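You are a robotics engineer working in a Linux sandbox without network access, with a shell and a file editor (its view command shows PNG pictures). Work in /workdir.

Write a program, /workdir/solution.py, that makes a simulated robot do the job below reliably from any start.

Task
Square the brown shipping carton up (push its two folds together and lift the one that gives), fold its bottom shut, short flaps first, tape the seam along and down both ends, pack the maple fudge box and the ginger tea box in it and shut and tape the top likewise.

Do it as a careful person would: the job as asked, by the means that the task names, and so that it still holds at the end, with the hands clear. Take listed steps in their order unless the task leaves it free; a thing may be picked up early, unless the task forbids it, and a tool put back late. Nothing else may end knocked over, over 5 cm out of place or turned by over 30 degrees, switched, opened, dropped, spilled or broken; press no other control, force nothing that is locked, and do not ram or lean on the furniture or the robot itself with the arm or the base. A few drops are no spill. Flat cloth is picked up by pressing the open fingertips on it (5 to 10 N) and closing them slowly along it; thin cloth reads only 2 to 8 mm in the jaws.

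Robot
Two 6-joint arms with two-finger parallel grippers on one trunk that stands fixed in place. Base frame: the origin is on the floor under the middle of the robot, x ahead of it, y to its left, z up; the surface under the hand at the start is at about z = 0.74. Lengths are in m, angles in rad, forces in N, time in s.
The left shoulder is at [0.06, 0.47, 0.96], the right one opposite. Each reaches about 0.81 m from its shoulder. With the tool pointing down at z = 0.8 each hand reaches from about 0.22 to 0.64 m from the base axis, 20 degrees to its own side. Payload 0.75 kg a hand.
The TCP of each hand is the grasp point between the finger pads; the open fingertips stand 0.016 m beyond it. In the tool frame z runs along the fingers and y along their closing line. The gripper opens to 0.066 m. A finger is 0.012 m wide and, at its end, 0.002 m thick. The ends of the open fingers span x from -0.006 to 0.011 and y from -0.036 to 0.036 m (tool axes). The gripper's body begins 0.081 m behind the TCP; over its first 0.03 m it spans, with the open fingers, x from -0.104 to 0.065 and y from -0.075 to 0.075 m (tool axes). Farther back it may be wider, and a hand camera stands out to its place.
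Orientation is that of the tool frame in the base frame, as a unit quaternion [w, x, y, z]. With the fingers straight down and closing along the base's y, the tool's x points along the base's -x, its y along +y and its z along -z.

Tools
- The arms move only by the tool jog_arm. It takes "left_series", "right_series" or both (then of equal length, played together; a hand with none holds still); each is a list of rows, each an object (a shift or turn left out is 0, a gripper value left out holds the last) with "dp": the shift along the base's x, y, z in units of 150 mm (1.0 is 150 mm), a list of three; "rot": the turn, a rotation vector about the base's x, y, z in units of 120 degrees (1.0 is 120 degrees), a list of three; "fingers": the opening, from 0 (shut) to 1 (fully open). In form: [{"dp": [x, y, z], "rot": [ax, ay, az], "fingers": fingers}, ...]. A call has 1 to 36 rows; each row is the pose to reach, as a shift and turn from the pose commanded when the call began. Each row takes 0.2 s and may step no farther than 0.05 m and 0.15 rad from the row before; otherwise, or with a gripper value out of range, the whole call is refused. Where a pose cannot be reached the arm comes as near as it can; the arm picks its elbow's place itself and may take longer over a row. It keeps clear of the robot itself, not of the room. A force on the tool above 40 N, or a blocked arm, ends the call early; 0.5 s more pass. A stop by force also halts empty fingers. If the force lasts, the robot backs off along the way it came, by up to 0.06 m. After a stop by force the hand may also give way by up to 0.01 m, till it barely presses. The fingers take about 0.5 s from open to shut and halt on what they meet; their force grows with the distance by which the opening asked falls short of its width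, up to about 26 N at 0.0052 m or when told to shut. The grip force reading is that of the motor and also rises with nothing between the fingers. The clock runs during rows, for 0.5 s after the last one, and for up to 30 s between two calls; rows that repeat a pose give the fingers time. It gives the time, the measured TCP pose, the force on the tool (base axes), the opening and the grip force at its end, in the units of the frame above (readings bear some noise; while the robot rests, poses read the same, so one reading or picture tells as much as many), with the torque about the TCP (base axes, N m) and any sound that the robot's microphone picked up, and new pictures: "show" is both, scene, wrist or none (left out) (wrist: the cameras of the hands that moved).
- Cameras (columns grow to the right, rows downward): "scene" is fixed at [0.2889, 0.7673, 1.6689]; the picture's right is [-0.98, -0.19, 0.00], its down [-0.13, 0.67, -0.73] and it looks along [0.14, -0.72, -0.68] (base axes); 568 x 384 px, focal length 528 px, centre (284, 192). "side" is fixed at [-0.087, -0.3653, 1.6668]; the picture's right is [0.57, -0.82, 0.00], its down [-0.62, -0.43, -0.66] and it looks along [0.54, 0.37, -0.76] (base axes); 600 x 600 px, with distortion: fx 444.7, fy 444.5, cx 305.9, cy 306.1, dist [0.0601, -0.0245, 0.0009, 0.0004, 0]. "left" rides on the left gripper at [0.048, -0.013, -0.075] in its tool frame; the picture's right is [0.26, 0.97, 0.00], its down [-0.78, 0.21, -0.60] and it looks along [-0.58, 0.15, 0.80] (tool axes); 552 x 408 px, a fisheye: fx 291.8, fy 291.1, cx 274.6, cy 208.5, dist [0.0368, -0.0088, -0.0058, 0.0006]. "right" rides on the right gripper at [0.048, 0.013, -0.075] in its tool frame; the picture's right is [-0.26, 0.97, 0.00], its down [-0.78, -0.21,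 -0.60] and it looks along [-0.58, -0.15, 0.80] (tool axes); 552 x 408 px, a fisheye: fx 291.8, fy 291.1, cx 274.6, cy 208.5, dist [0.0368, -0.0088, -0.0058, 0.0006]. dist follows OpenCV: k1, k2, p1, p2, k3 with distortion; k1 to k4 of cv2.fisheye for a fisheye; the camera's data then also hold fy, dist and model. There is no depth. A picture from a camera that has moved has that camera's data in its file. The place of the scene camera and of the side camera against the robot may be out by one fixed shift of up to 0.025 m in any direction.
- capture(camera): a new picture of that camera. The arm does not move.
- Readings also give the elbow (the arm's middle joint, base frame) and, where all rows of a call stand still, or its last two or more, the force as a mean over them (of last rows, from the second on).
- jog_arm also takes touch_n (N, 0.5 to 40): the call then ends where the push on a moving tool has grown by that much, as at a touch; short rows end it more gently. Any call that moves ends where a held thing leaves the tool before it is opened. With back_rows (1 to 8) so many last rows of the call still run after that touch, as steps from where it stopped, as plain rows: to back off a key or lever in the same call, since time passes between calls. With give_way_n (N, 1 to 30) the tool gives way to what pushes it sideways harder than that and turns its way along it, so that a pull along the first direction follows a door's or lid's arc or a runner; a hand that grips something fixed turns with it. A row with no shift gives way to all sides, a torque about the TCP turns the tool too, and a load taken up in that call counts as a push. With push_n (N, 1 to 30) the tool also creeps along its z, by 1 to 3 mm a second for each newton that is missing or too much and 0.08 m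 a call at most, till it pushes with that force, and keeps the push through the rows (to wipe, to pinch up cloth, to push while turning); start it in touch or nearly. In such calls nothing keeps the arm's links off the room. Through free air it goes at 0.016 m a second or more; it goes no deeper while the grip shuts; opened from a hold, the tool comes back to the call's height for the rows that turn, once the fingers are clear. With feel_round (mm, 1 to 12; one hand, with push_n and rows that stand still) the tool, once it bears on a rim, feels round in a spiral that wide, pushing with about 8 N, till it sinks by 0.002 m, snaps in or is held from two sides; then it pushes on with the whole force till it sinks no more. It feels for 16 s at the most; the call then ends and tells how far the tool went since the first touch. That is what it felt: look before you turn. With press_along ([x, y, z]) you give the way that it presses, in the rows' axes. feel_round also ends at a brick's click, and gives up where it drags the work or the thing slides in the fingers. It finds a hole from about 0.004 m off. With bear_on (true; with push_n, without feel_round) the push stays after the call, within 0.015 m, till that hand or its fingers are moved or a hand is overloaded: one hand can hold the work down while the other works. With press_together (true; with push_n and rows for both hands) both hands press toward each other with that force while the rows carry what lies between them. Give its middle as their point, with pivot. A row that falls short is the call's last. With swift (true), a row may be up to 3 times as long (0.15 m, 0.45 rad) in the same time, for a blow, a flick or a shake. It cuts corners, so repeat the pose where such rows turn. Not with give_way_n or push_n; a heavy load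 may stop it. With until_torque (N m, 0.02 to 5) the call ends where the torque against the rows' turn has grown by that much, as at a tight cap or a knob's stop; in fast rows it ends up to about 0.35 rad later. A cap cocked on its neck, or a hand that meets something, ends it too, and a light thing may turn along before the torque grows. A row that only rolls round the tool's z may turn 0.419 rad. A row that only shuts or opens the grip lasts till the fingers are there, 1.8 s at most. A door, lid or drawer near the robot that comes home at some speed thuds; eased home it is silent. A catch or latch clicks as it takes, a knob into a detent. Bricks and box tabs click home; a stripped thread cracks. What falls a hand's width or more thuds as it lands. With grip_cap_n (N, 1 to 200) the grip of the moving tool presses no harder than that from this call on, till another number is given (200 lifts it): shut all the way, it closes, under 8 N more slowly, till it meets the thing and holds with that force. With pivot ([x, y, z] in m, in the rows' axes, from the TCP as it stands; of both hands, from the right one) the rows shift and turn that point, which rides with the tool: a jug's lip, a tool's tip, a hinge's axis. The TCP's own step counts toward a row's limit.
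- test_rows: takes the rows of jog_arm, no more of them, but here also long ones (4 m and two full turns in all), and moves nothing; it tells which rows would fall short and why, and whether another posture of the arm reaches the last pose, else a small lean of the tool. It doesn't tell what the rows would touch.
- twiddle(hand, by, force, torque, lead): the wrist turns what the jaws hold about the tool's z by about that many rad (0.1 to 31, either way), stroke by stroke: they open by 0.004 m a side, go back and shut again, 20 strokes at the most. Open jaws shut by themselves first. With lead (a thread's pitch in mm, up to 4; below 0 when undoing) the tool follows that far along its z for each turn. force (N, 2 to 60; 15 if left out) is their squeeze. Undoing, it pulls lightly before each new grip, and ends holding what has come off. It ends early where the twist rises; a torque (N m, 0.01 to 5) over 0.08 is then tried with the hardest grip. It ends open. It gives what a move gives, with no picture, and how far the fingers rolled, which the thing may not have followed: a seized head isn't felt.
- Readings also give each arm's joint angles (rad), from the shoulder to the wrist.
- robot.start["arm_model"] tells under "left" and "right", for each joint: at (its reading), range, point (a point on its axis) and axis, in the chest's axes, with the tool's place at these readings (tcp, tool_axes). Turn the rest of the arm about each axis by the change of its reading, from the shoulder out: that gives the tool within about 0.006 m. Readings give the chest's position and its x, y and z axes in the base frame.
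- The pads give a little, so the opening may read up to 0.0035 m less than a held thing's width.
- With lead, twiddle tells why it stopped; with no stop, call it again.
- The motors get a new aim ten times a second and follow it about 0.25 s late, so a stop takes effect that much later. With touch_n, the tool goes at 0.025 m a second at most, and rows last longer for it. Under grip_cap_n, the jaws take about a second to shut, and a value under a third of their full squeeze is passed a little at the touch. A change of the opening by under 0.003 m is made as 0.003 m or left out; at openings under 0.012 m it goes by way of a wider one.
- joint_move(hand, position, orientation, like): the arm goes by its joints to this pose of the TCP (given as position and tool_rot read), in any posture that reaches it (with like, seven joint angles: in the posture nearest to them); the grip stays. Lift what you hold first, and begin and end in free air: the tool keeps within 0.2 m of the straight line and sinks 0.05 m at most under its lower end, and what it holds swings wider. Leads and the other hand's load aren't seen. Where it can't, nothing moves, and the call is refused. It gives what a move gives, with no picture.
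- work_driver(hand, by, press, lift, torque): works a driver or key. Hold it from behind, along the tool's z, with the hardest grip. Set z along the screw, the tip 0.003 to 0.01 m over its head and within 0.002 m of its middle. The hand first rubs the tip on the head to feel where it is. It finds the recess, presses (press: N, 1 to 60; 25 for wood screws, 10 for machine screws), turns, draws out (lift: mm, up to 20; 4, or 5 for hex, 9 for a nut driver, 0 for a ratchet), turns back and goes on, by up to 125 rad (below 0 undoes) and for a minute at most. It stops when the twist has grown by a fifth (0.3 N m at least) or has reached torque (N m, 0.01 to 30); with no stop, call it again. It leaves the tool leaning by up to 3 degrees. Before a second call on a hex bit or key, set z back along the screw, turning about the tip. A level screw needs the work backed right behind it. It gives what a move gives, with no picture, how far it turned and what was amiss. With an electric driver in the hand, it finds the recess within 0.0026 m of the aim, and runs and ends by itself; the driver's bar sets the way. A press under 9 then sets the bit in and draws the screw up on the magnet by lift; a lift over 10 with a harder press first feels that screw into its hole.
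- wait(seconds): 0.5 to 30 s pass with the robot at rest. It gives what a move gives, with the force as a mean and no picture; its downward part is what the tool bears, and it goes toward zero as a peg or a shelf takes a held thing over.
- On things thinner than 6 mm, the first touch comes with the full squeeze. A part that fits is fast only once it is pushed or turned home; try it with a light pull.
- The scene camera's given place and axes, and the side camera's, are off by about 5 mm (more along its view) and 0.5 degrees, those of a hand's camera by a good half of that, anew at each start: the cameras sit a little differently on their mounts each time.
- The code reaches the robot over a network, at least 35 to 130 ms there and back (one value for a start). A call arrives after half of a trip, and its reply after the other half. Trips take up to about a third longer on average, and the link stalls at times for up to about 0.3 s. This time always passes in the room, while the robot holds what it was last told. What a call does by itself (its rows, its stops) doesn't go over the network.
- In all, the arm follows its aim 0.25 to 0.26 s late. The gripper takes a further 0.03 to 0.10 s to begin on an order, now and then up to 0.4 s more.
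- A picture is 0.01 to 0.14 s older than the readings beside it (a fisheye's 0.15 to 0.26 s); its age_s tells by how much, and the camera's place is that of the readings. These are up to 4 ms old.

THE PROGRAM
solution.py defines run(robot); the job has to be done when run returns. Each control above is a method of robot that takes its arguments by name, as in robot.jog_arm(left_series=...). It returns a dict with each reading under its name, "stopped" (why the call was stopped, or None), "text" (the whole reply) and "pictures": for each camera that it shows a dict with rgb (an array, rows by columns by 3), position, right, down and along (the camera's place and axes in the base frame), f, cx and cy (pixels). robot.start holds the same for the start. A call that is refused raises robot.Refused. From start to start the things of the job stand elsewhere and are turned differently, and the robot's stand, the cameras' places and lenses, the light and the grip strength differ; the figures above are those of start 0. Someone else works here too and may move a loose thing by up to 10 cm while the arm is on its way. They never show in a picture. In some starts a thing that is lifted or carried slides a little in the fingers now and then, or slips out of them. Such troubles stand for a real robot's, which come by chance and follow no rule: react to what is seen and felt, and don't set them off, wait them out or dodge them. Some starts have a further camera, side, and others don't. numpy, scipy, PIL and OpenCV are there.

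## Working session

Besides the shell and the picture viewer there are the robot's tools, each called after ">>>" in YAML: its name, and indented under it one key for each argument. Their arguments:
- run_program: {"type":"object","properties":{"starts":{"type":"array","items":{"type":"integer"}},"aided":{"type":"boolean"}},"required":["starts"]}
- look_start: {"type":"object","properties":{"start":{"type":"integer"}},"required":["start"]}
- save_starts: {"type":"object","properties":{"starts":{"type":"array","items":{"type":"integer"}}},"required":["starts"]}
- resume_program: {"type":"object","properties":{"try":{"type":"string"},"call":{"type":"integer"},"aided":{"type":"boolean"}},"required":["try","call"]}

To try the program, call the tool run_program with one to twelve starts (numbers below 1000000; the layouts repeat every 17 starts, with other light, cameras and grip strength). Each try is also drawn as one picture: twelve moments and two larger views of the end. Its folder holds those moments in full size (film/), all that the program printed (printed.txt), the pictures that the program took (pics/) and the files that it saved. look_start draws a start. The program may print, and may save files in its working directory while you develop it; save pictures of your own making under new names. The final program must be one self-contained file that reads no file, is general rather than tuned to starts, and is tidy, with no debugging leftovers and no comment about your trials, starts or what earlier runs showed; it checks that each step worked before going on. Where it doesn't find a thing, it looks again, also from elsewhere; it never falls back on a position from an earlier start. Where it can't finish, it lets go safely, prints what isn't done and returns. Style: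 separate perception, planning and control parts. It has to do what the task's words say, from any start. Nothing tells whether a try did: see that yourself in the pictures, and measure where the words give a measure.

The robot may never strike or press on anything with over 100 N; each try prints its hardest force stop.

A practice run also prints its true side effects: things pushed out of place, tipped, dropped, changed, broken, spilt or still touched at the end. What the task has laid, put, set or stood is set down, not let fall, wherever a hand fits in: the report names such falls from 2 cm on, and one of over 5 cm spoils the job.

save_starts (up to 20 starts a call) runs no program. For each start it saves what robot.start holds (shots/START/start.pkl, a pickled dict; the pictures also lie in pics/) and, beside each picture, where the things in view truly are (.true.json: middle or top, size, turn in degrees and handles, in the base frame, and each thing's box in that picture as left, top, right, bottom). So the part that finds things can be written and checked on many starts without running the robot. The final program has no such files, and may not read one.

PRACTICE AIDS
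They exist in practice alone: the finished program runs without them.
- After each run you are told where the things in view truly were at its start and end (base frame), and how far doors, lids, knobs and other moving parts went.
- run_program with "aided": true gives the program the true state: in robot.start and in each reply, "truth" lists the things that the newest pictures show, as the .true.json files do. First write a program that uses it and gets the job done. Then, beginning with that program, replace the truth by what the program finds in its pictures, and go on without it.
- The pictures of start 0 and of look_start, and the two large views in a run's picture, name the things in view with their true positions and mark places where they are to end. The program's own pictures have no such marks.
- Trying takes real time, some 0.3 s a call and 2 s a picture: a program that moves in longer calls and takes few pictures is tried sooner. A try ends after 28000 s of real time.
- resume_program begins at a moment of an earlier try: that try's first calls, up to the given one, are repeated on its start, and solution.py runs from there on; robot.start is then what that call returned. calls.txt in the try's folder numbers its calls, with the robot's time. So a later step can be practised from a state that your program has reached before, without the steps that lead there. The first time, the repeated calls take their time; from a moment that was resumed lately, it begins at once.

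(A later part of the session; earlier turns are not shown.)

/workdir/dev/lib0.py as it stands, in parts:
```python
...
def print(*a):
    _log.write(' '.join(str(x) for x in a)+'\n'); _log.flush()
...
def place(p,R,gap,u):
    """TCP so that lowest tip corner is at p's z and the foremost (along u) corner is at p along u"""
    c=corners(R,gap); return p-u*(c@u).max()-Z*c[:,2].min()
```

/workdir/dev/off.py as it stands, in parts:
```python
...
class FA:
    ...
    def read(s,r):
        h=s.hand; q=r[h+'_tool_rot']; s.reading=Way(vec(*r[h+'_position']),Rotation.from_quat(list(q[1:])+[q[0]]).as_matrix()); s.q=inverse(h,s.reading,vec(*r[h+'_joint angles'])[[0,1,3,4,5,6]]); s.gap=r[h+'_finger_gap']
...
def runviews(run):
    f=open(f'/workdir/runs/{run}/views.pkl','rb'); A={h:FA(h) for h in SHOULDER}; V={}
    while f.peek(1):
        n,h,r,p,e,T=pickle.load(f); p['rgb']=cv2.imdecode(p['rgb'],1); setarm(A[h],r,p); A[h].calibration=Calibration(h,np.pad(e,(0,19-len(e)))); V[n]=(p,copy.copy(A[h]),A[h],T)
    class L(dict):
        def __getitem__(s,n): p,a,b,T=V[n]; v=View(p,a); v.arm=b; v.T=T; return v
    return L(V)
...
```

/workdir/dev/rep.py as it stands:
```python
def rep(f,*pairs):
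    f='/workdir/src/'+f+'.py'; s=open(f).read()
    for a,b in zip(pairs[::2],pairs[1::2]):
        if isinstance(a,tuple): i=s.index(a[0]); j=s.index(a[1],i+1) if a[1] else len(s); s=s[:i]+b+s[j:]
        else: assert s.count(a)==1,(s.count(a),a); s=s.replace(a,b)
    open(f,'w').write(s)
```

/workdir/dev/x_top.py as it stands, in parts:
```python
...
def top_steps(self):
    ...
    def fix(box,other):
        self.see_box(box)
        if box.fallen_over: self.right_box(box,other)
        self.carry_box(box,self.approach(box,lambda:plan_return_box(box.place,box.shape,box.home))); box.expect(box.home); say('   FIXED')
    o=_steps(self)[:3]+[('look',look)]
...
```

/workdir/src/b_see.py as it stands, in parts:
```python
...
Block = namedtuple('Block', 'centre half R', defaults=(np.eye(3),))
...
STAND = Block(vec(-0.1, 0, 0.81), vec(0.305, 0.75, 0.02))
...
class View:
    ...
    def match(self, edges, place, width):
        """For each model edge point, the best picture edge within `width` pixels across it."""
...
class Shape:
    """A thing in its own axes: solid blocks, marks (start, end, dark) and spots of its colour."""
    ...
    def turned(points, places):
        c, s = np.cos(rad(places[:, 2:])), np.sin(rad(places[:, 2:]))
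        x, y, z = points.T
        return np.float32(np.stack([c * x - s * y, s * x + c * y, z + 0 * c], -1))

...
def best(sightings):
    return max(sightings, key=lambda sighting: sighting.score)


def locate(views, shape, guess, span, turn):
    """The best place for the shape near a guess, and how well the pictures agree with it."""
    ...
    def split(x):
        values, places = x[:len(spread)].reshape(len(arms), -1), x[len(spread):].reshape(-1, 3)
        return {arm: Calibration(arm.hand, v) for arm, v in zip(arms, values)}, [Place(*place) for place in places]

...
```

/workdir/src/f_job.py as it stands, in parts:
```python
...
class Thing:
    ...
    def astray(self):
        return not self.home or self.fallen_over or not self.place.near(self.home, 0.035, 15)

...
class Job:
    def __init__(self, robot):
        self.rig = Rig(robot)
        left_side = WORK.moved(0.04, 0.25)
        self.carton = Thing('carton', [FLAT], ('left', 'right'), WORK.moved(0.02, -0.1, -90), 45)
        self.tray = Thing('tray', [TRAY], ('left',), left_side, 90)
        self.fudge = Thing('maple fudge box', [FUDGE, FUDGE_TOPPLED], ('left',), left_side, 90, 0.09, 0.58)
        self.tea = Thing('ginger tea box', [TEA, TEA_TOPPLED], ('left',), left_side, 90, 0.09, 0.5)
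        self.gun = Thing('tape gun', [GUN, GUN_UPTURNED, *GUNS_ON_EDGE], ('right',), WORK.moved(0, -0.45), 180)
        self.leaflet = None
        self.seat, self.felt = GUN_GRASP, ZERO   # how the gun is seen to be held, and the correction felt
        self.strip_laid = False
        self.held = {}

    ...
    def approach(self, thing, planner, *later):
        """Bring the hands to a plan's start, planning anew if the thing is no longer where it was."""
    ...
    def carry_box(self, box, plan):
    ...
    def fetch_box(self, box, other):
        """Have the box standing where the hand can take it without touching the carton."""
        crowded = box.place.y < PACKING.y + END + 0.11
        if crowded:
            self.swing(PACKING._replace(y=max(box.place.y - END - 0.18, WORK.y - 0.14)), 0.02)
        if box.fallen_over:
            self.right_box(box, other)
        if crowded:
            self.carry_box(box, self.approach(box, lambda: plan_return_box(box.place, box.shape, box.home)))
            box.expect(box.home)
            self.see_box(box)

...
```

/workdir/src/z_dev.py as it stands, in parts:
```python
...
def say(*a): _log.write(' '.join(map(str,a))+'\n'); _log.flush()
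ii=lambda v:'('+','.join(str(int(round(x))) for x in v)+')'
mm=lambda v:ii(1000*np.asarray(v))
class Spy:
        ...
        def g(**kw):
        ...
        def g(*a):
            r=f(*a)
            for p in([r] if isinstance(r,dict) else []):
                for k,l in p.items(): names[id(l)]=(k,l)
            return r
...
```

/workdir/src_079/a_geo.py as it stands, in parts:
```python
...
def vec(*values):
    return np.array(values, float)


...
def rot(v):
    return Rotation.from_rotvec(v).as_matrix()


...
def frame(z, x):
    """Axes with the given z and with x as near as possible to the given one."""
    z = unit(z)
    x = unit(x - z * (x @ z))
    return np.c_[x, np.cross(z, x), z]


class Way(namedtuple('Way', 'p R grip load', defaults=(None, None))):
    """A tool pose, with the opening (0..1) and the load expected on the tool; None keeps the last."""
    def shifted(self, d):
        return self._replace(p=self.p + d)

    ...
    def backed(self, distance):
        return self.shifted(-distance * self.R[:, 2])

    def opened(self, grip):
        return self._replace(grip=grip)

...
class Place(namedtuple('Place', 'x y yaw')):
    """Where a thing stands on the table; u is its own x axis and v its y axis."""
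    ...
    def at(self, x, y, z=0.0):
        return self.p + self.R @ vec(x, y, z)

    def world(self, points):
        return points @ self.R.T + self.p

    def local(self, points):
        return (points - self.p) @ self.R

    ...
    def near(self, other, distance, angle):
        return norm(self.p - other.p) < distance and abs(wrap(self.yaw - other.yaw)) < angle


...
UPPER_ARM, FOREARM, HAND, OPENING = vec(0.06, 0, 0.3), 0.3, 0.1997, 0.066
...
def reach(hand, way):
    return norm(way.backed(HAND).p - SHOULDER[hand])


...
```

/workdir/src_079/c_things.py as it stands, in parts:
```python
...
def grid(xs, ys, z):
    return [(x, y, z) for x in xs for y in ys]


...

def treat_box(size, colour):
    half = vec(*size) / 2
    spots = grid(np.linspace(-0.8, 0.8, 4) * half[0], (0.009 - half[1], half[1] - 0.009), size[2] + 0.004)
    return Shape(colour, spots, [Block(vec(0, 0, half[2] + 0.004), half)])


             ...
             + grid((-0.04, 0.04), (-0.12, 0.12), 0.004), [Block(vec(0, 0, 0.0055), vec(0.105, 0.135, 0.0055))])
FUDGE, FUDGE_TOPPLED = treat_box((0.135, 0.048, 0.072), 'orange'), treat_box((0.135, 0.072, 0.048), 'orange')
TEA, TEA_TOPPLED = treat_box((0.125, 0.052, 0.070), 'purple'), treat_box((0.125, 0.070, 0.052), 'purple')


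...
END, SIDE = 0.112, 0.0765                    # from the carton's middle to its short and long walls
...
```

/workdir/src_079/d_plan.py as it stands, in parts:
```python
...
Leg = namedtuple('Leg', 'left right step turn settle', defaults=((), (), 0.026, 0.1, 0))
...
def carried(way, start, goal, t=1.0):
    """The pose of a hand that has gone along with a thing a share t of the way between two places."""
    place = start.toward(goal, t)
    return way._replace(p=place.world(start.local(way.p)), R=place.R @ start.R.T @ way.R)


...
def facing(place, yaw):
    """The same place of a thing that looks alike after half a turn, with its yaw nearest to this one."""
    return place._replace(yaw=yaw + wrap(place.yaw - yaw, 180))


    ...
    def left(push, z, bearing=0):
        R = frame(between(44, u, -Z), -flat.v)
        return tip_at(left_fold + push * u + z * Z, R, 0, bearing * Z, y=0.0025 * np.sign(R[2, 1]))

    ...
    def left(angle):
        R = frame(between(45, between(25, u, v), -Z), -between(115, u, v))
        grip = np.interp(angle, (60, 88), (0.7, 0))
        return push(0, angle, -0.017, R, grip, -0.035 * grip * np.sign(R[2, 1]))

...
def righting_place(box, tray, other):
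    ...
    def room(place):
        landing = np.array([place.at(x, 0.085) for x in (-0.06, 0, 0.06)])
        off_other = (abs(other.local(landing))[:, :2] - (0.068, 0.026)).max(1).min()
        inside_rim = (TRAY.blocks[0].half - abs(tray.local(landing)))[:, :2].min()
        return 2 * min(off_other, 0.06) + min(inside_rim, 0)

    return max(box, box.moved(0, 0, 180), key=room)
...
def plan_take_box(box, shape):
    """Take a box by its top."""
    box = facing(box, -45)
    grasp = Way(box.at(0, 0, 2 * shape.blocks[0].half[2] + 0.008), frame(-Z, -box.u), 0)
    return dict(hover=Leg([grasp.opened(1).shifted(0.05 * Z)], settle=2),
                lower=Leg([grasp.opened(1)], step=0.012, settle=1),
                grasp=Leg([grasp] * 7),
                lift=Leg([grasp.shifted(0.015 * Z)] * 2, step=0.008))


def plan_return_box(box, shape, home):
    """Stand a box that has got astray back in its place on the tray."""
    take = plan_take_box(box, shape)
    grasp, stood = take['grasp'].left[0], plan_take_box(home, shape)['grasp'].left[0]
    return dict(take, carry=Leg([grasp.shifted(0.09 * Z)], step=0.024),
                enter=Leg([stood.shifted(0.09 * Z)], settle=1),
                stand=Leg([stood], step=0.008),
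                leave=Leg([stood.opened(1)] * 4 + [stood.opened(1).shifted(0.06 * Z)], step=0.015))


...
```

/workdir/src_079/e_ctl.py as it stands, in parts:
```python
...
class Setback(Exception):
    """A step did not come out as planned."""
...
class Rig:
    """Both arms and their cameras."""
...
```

```bash
cd /workdir; cat dev/off.py | cut -c1-200; cat dev/b.sh; cat src/a_geo.py | sed -n 1,135p
```

```text
import pickle,time,sys,json,glob
for f in('a_geo','b_see','c_things','d_plan','e_ctl','f_job'): exec(compile(open(f'/workdir/src/{f}.py').read(),f,'exec'))
np.set_printoptions(precision=3,suppress=True,linewidth=200)
ii=lambda v:'('+','.join(str(int(round(x))) for x in v)+')'
mm=lambda v:ii(1000*np.asarray(v))
class FA:
    def __init__(s,h): s.hand=h; s.calibration=Calibration(h)
    def read(s,r):
        h=s.hand; q=r[h+'_tool_rot']; s.reading=Way(vec(*r[h+'_position']),Rotation.from_quat(list(q[1:])+[q[0]]).as_matrix()); s.q=inverse(h,s.reading,vec(*r[h+'_joint angles'])[[0,1,3,4,5,6]]); s.ga
def load(run):
    D,T=pickle.load(open(f'/workdir/runs/{run}/id.pkl','rb')); A={h:FA(h) for h in SHOULDER}; V=[]
    for h,r,pic in D: A[h].read(r); V.append(View(pic,A[h])); V[-1].r=r
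    return A,V,T
def tplace(t): return Place(*t['centre'][:2],t['yaw'])
def tflat(T):
    a=vec(*T['left wall']['centre']); b=vec(*T['back wall']['pivot']); u=unit((b-a)*(1,1,0)); o=(a+.11*u+b-.185*u)/2; return Place(*o[:2],azimuth(u))
def err(a,b,per=360): return '(%.0f,%.0f,%.1f)'%(1e3*(a.x-b.x),1e3*(a.y-b.y),wrap(a.yaw-b.yaw,per))
def draw(v,items,k=1):
    im=np.uint8(v.rgb*(.5+.5*v.free[...,None])); im=cv2.resize(im,None,fx=k,fy=k,interpolation=cv2.INTER_CUBIC)
    for sh,pl in items:
        e=sh.edges(v,pl)
        for p,d in zip(v.project(pl.world(e.points)),e.dark): cv2.circle(im,tuple(np.int32(((p+.5)*k-.5)*8).tolist()),10,(0,0,255) if d else (0,255,255),-1,cv2.LINE_AA,3)
    return im
def sheet(ims,cols,name='a',w=None):
    if w: ims=[cv2.resize(i,(w,int(i.shape[0]*w/i.shape[1])),interpolation=cv2.INTER_AREA) for i in ims]
    H=max(i.shape[0] for i in ims); W=max(i.shape[1] for i in ims); o=np.zeros((H*(-(-len(ims)//cols)),W*cols,3),np.uint8)
    for n,i in enumerate(ims): o[n//cols*H:n//cols*H+i.shape[0],n%cols*W:n%cols*W+i.shape[1]]=i
    cv2.imwrite(f'/workdir/v/{name}.png',o[...,::-1])
def startviews(n,A):
    r=pickle.load(open(f'/workdir/shots/{n}/start.pkl','rb')); o=[]
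    for h in A: A[h].read(r); o.append(View(r['pictures'][h],A[h]))
    return o
def loadcal(n):
    A,V,T=load(f'054_start{n}')
    for h,e in pickle.load(open(f'cal{n}.pkl','rb')).items(): A[h].calibration=Calibration(h,np.pad(e,(0,19-len(e))))
    return A,V+startviews(n,A),T
def ortho(v,pl,z,xr,yr,res=.0005):
    x,y=np.meshgrid(np.arange(*xr,res),np.arange(yr[1],yr[0],-res)); im=np.uint8(sample(v.rgb,v.project(pl.world(np.stack([x,y,z+0*x],-1)))))
    g=(abs(wrap(x,.02))<res/2)|(abs(wrap(y,.02))<res/2); im[g]=im[g]*.6+(0,100,100); im[(abs(x)<res/2)|(abs(y)<res/2)]=(0,0,255); return im
def runviews(run):
    f=open(f'/workdir/runs/{run}/views.pkl','rb'); A={h:FA(h) for h in SHOULDER}; V={}
    while f.peek(1):
        n,h,r,p,e,T=pickle.load(f); p['rgb']=cv2.imdecode(p['rgb'],1); setarm(A[h],r,p); A[h].calibration=Calibration(h,np.pad(e,(0,19-len(e)))); V[n]=(p,copy.copy(A[h]),A[h],T)
    class L(dict):
        def __getitem__(s,n): p,a,b,T=V[n]; v=View(p,a); v.arm=b; v.T=T; return v
    return L(V)
import copy

def setarm(a,r,p):
    if isinstance(r,tuple): a.reading,a.q,a.gap=Way(*r[0]),r[1],r[2]; return
    m=startviews(0,{a.hand:FA(a.hand)})[0].mount; R=Rotation.from_matrix(np.c_[p['right'],p['down'],p['along']]).as_matrix()@m[1].T; a.reading=Way(p['position']-R@m[0],R); a.q=inverse(a.hand,a.reading
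def wallpic(v,pl,end,top,res=.0005):
    y,z=np.meshgrid(np.arange(-.09,.09,res),np.arange(top+.01,max(top-.12,-.01),-res)); im=np.uint8((1.5*sample(v.rgb,v.project(pl.world(np.stack([0*y+end*.114,y,z],-1))))).clip(0,255))
    g=(abs(wrap(z-top,.01))<res/2)&(abs(y)>.06); im[g]=(0,255,255); return im
#!/bin/bash
# b.sh LAST [try call] : practice build (env SNAP="leg leg" = legs after which fixed cameras are captured)
cd /workdir/src; R=None; [ -n "$2" ] && R="('$2',$3)"
( cat [a-f]_*.py z_dev.py $EXTRA; echo "ATTEMPTS=${ATT:-3}; LAST=$1; RESUME=$R; SNAP='$SNAP'.split(); FINE='$FINE'.split()" ) > ../solution.py; python3 -m py_compile ../solution.py && echo built $(date +%T)
"""Erect a flat shipping carton, tape its bottom, pack two boxes in it and tape its top.

Parts: geometry, perception (edge models fitted to the hand cameras' pictures),
planning (waypoints from what was seen), control (soft-arm motion) and the job itself.
Lengths are in m and forces in N; angles are in degrees, except joints and rotation vectors.
"""
import re
from collections import namedtuple
from contextlib import suppress

import cv2
import numpy as np
from numpy import degrees as deg, radians as rad
from numpy.linalg import norm
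from scipy.optimize import least_squares
from scipy.spatial.transform import Rotation

# =====================================================================================
# Geometry
# =====================================================================================

X, Y, Z = np.eye(3)
ZERO = np.zeros(3)


def vec(*values):
    return np.array(values, float)


def unit(v):
    return np.asarray(v, float) / norm(v)


def between(angle, u, v):
    """The direction `angle` degrees from u toward v."""
    return u * np.cos(rad(angle)) + v * np.sin(rad(angle))


def heading(angle):
    return between(angle, X, Y)


def azimuth(v):
    return deg(np.arctan2(v[1], v[0]))


def wrap(angle, period=360.0):
    return (angle + period / 2) % period - period / 2


def rot(v):
    return Rotation.from_rotvec(v).as_matrix()


def rotvec(R):
    return Rotation.from_matrix(R).as_rotvec()


def rot_y(a):
    c, s = np.cos(a), np.sin(a)
    return np.array([[c, 0, s], [0, 1, 0], [-s, 0, c]])


def rot_z(a):
    c, s = np.cos(a), np.sin(a)
    return np.array([[c, -s, 0], [s, c, 0], [0, 0, 1]])


def frame(z, x):
    """Axes with the given z and with x as near as possible to the given one."""
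    z = unit(z)
    x = unit(x - z * (x @ z))
    return np.c_[x, np.cross(z, x), z]


class Way(namedtuple('Way', 'p R grip load', defaults=(None, None))):
    """A tool pose, with the opening (0..1) and the load expected on the tool; None keeps the last."""

    def shifted(self, d):
        return self._replace(p=self.p + d)

    def turned(self, about, axis, angle):
        Q = rot(axis * rad(angle))
        return self._replace(p=about + Q @ (self.p - about), R=Q @ self.R)

    def backed(self, distance):
        return self.shifted(-distance * self.R[:, 2])

    def opened(self, grip):
        return self._replace(grip=grip)

    def loaded(self, load=ZERO):
        return self._replace(load=load)

    def toward(self, other, t):
        R = rot(t * rotvec(other.R @ self.R.T)) @ self.R
        return other._replace(p=self.p + t * (other.p - self.p), R=R)

    def distance(self, other, step, turn):
        """How many steps of that length or turn lie between the poses."""
        return max(norm(other.p - self.p) / step, norm(rotvec(other.R @ self.R.T)) / turn)


class Place(namedtuple('Place', 'x y yaw')):
    """Where a thing stands on the table; u is its own x axis and v its y axis."""

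    @property
    def p(self):
        return vec(self.x, self.y, TABLE)

    @property
    def R(self):
        return rot_z(rad(self.yaw))

    @property
    def u(self):
        return heading(self.yaw)

    @property
    def v(self):
        return heading(self.yaw + 90)

    def at(self, x, y, z=0.0):
        return self.p + self.R @ vec(x, y, z)

    def world(self, points):
        return points @ self.R.T + self.p

    def local(self, points):
        return (points - self.p) @ self.R

    def moved(self, x, y, turn=0.0):
        """The place reached by a shift along its own axes and a turn."""
        return Place(*self.at(x, y)[:2], self.yaw + turn)
```

```bash
cd /workdir/dev; cp -r ../src ../src_081; cat > /tmp/e1.py <<'EOF'
from rep import rep
rep('c_things',
'''def treat_box(size, colour):
    half = vec(*size) / 2
    spots = grid(np.linspace(-0.8, 0.8, 4) * half[0], (0.009 - half[1], half[1] - 0.009), size[2] + 0.004)
    return Shape(colour, spots, [Block(vec(0, 0, half[2] + 0.004), half)])
''',
'''def treat_box(colour, size, lean=0):
    half, R = vec(*size) / 2, rot(X * rad(lean))
    centre = vec(0, 0, abs(R[2]) @ half + 0.004)
    spots = grid(np.linspace(-0.8, 0.8, 4) * half[0], (0.009 - half[1], half[1] - 0.009), half[2])
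    return Shape(colour, centre + spots @ R.T, [Block(centre, half, R)])


def box_sides(colour, length, width, height):
    """A box standing upright, toppled, and leaning either way on the tray's rim."""
    size = length, width, height
    return [treat_box(colour, size), treat_box(colour, (length, height, width)),
            treat_box(colour, size, 26), treat_box(colour, size, -26)]
''',
'''FUDGE, FUDGE_TOPPLED = treat_box((0.135, 0.048, 0.072), 'orange'), treat_box((0.135, 0.072, 0.048), 'orange')
TEA, TEA_TOPPLED = treat_box((0.125, 0.052, 0.070), 'purple'), treat_box((0.125, 0.070, 0.052), 'purple')
''',
'''FUDGE, TEA = box_sides('orange', 0.135, 0.048, 0.072), box_sides('purple', 0.125, 0.052, 0.070)
''')
rep('d_plan',
'''    box = facing(box, -45)
    grasp = Way(box.at(0, 0, 2 * shape.blocks[0].half[2] + 0.008), frame(-Z, -box.u), 0)
    return dict(hover=Leg([grasp.opened(1).shifted(0.05 * Z)], settle=2),
''',
'''    centre, half, R = shape.blocks[0]
    up = box.R @ R[:, 2]
    grasp = Way(box.world(centre) + (half[2] + 0.004) * up, frame(-up, -facing(box, -45).u), 0)
    return dict(hover=Leg([grasp.opened(1).backed(0.05)], settle=2),
''',
'''def plan_return_box(box, shape, home):''', '''def plan_return_box(box, shape, home, upright):''',
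'''plan_take_box(home, shape)['grasp']''', '''plan_take_box(home, upright)['grasp']''',
'''        return 2 * min(off_other, 0.06) + min(inside_rim, 0)
''',
'''        off_robot = place.at(0, 0.2)[0] - STAND.centre[0] - STAND.half[0]
        return 2 * min(off_other, 0.06) + min(inside_rim, 0) + 2 * min(off_robot, 0)
''')
rep('f_job',
'''[FUDGE, FUDGE_TOPPLED]''','FUDGE','''[TEA, TEA_TOPPLED]''','TEA',
'''    @property
    def fallen_over(self):
        return self.shape is not self.sides[0]

''','''    @property
    def fallen_over(self):
        return self.shape is self.sides[1]

''',
'''        return not self.home or self.fallen_over or not self.place.near(self.home, 0.035, 15)''',
'''        return not self.home or self.shape is not self.sides[0] or not self.place.near(self.home, 0.035, 15)''',
'''            self.carry_box(box, self.approach(box, lambda: plan_return_box(box.place, box.shape, box.home)))
''',
'''            plan = self.approach(box, lambda: plan_return_box(box.place, box.shape, box.home, box.sides[0]))
            self.carry_box(box, plan)
''')
EOF
PYTHONPATH=. python3 /tmp/e1.py; grep -n "TOPPLED\|FUDGE\|TEA\b\|fallen_over" ../src/*.py x_*.py | cut -c1-260
```

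```text
../src/c_things.py:44:FUDGE, TEA = box_sides('orange', 0.135, 0.048, 0.072), box_sides('purple', 0.125, 0.052, 0.070)
../src/f_job.py:38:    def fallen_over(self):
../src/f_job.py:58:        self.fudge = Thing('maple fudge box', FUDGE, ('left',), left_side, 90, 0.09, 0.58)
../src/f_job.py:59:        self.tea = Thing('ginger tea box', TEA, ('left',), left_side, 90, 0.09, 0.5)
../src/f_job.py:475:        require(not box.fallen_over, f'the {box.name} lies on its side')
../src/f_job.py:507:        if box.fallen_over:
../src/z_dev.py:28:    for k in('FLAT','TRAY','FUDGE','TEA','GUN','LEAFLET','GUN_UPTURNED','TEA_TOPPLED','FUDGE_TOPPLED',*['GUNS_ON_EDGE[%d]'%i for i in range(len(GUNS_ON_EDGE))]):
../src/z_dev.py:97:        shape=s.shape; say('  see','w%d'%shape.form.wall if shape.form else '',S.n,shape.colour,'%.2f'%span,mm(s.place[:2]),'%.1f s%.2f'%(s.place.yaw,s.score),cstate(S) if shape.colour=='brown' else ['edge']*(shape in GUNS_ON_EDGE)+['over']*
x_drop.py:27:        if box.fallen_over: self.right_box(box)
x_top.py:20:        if box.fallen_over: self.right_box(box,other)
```

```bash
cd /workdir/dev; sed -n 97p ../src/z_dev.py | cut -c200-600
python3 - <<'EOF'
p='/workdir/src/z_dev.py'; s=open(p).read()
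s=s.replace("('FLAT','TRAY','FUDGE','TEA','GUN','LEAFLET','GUN_UPTURNED','TEA_TOPPLED','FUDGE_TOPPLED',","('FLAT','TRAY','GUN','LEAFLET','GUN_UPTURNED',*['%s[%d]'%(k,i) for k in('FUDGE','TEA') for i in range(4)],")
open(p,'w').write(s)
p='x_top.py'; s=open(p).read(); s=s.replace("plan_return_box(box.place,box.shape,box.home)","plan_return_box(box.place,box.shape,box.home,box.sides[0])"); open(p,'w').write(s)
EOF
grep -n "round" /workdir/runs/081_start{57,62,65,66}/log.txt | wc -l
cat > k10.py <<'EOF'
from off import *
import re
for run in sys.argv[1:]:
    V=runviews(run); L=open(f'/workdir/runs/{run}/log.txt').read().split('\n'); ks=sorted(V.keys())
    for i,l in enumerate(L):
        if l.startswith('  round'):
            m=re.match(r'\s+see\s+(\d+) (orange|purple) \S+ \((-?\d+),(-?\d+)\) (\S+) s\S+ (.*)',L[i+1])
            if not m: continue
            n=int(m[1]); vs=[V[k] for k in [k for k in ks if k<=n][-3:]]; S=FUDGE if m[2]=='orange' else TEA
            pl=Place(int(m[3])/1e3,int(m[4])/1e3,float(m[5])); r=[locate(vs,s,pl,.1,25) for s in S]; b=best(r)
            print(run[-2:],n,m[2],ii([100*x.score for x in r]),mm(b.place[:2]),m[6][-32:],flush=True)
EOF
(python3 k10.py 081_start62 081_start65 > /tmp/o1 2>&1 &) ; OMP_NUM_THREADS=1 python3 k10.py 081_start57 081_start66; sleep 5; cat /tmp/o1
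```

```text
['edge']*(shape in GUNS_ON_EDGE)+['over']*(shape in(GUN_UPTURNED,TEA_TOPPLED,FUDGE_TOPPLED))+[(mm(t['centre']),t['yaw'],t.get('tilt')) for k,t in S.T.items() if dict(green='tray',red='gun',orange='fudge',purple='tea box',white='leaf')[shape.colour] in k])
34
57 97 purple (72,30,33,39) (467,390) [('(471,386,779)', 8.0, 0)]
57 109 orange (81,35,44,35) (450,507) [('(455,502,780)', 8.0, 0)]
57 120 orange (83,35,43,35) (450,507) [('(455,502,780)', 8.0, 0)]
57 141 orange (48,86,46,43) (441,537) er', ('(446,532,768)', 7.0, 90)]
57 164 orange (48,38,67,41) (437,569) [('(442,563,787)', 8.0, 157)]
57 189 orange (53,32,55,41) (436,571) [('(442,560,785)', 8.0, 163)]
57 215 purple (71,31,32,41) (468,390) [('(471,386,779)', 8.0, 0)]
57 236 purple (72,35,34,40) (460,411) [('(464,407,779)', 7.0, 0)]
57 255 purple (76,36,49,41) (470,440) [('(474,436,779)', 8.0, 0)]
66 98 purple (63,44,33,39) (518,334) [('(509,339,779)', 88.0, 0)]
66 110 orange (78,36,40,50) (401,338) [('(393,342,780)', 88.0, 0)]
66 121 orange (79,36,39,48) (401,338) [('(393,342,780)', 88.0, 0)]
66 143 orange (78,36,41,53) (427,336) [('(419,341,780)', 88.0, 0)]
66 170 purple (63,44,33,40) (518,334) [('(509,339,779)', 88.0, 0)]
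66 196 purple (64,36,35,43) (478,338) [('(469,342,779)', 89.0, 0)]
62 97 purple (69,52,36,49) (493,352) [('(493,345,779)', 36.0, 0)]
62 109 orange (85,40,44,44) (424,447) [('(425,440,780)', 36.0, 0)]
62 120 orange (84,40,43,44) (424,447) [('(425,440,780)', 36.0, 0)]
62 142 orange (50,87,50,44) (407,468) r', ('(409,461,768)', 35.0, 90)]
62 165 orange (50,50,68,45) (390,494) [('(390,489,787)', 36.0, 149)]
62 188 orange (47,48,78,43) (388,496) ', ('(389,490,787)', 36.0, 153)]
62 206 orange (48,50,79,43) (388,496) ', ('(389,490,787)', 36.0, 153)]
62 226 orange (27,28,26,28) (394,490) [('(476,645,161)', 46.0, 174)]
62 241 orange (39,42,35,33) (213,385) ', ('(476,645,161)', 46.0, 174)]
65 106 purple (67,39,40,39) (514,482) [('(503,487,779)', 109.0, 0)]
65 118 orange (85,45,42,47) (403,445) [('(393,449,780)', 109.0, 0)]
65 129 orange (86,43,41,48) (403,445) [('(393,449,780)', 109.0, 0)]
65 150 orange (85,47,44,57) (410,446) [('(400,451,780)', 109.0, 0)]
65 176 purple (68,44,41,43) (514,482) [('(503,487,779)', 109.0, 0)]
65 202 purple (68,33,40,43) (496,476) [('(485,481,779)', 110.0, 0)]
```

```bash
cd /workdir/dev; sed -i "s/shape in(GUN_UPTURNED,TEA_TOPPLED,FUDGE_TOPPLED))/shape in(GUN_UPTURNED,TEA[1],FUDGE[1]))+['lean']*(shape in TEA[2:]+FUDGE[2:])/" ../src/z_dev.py; cat x_box.py; cat sum.sh
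```

```text
# practice only: let each box fall once, somewhere along its way into the carton
_steps=Job.steps
def drop_steps(self):
    rig=self.rig; rnd=np.random.default_rng(int(abs(rig.left.reading.p[0])*1e6)); G=globals(); pp=G['plan_pack']; fo=Rig.follow; st=dict(done=set())
    def pack(box,shape,*a): st['plan'],st['c']=pp(box,shape,*a),shape.colour; return st['plan']
    def follow(s,*legs,**kw):
        p=st.get('plan')
        if not p or legs[0] is not p['lift'] or st['c'] in st['done']: return fo(s,*legs,**kw)
        st['done'].add(st['c']); fo(s,p['lift'])
        path=list(p['carry'].left)+list(p['enter'].left); x=rnd.uniform(.7,2.7); i=int(x); a,b,t=path[i],path[i+1],x-i; say('   DROP at %.2f'%x)
        d=1/a.distance(b,.024,.1)
        fo(s,Leg(path[:i+1]+[a.toward(b,t)]+[a.toward(b,min(1,t+d*j*.99)).opened(1) for j in range(1,5)],step=.024),grip_cap_n=FULL_GRIP)
        raise Setback('dropped')
    G['plan_pack']=pack; Rig.follow=follow
    return _steps(self)
Job.steps=drop_steps
#!/bin/bash
# sum.sh [tail lines] [regex of lines to keep] : short digest of each try of the last run
cd /workdir/runs; p=$(ls -d */ | tail -1 | cut -d_ -f1); date +%T
for d in ${p}_*; do echo "== $d $(grep STEP $d/log.txt | tail -1)"; grep -E "${2:-posture|stopped|thud|out of reach|SETBACK}" $d/log.txt | cut -c1-170; if grep -q FAIL $d/log.txt; then echo ..; tail -${1:-6} $d/log.txt | sed 's/ b(90,90,90,90)//' | cut -c1-170; fi; done
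```

```bash
cd /workdir/dev; cat > x_box2.py <<'EOF'

# practice only: topple each box once near its place, in the real packing step
_steps=Job.steps
def drop_steps(self):
    rig=self.rig; rnd=np.random.default_rng(int(abs(rig.left.reading.p[0])*1e6)); G=globals(); pp=G['plan_pack']; fo=Rig.follow; st=dict(done=set())
    def pack(box,shape,*a): st['plan'],st['c']=pp(box,shape,*a),shape.colour; return st['plan']
    def follow(s,*legs,**kw):
        p=st.get('plan')
        if not p or legs[0] is not p['lift'] or st['c'] in st['done']: return fo(s,*legs,**kw)
        st['done'].add(st['c']); fo(s,p['lift']); box,other=(self.fudge,self.tea) if st['c']=='orange' else (self.tea,self.fudge); g=p['grasp'].left[0]; b=box.place
        for _ in range(3000):
            to=Place(b.x+rnd.uniform(-.07,.05),b.y+rnd.uniform(-.15,0),b.yaw+rnd.uniform(-25,25)); out=to.v*rnd.choice((-1,1))
            pts=np.array([to.at(x,0)+y*out for x in(-.07,0,.07) for y in(-.04,0,.07)])
            w=carried(g,b,to).turned(to.at(0,0,.04),np.cross(Z,out),58).shifted(.028*Z)
            if (abs(other.place.local(pts))[:,:2]-(.068,.026)).max(1).min()>.012 and pts[:,1].min()>self.carton.place.y+END+.03 and reach('left',w)<.57 and w.backed(HAND).p[0]>.24 and w.backed(.15).p[1]>self.carton.place.y+END+.11: break
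        say('   DROP',box.name,mm(to[:2]),'%.0f'%to.yaw)
        fo(s,Leg([g.shifted(.09*Z),carried(g,b,to).shifted(.09*Z),w.shifted(.04*Z),w,w]+[w.opened(1)]*4,step=.018))
        raise Setback('dropped')
    G['plan_pack']=pack; Rig.follow=follow
    return _steps(self)
Job.steps=drop_steps
EOF
ATT=6 EXTRA=../dev/x_box2.py ./b.sh 9
```

```text
built 17:16:58
```

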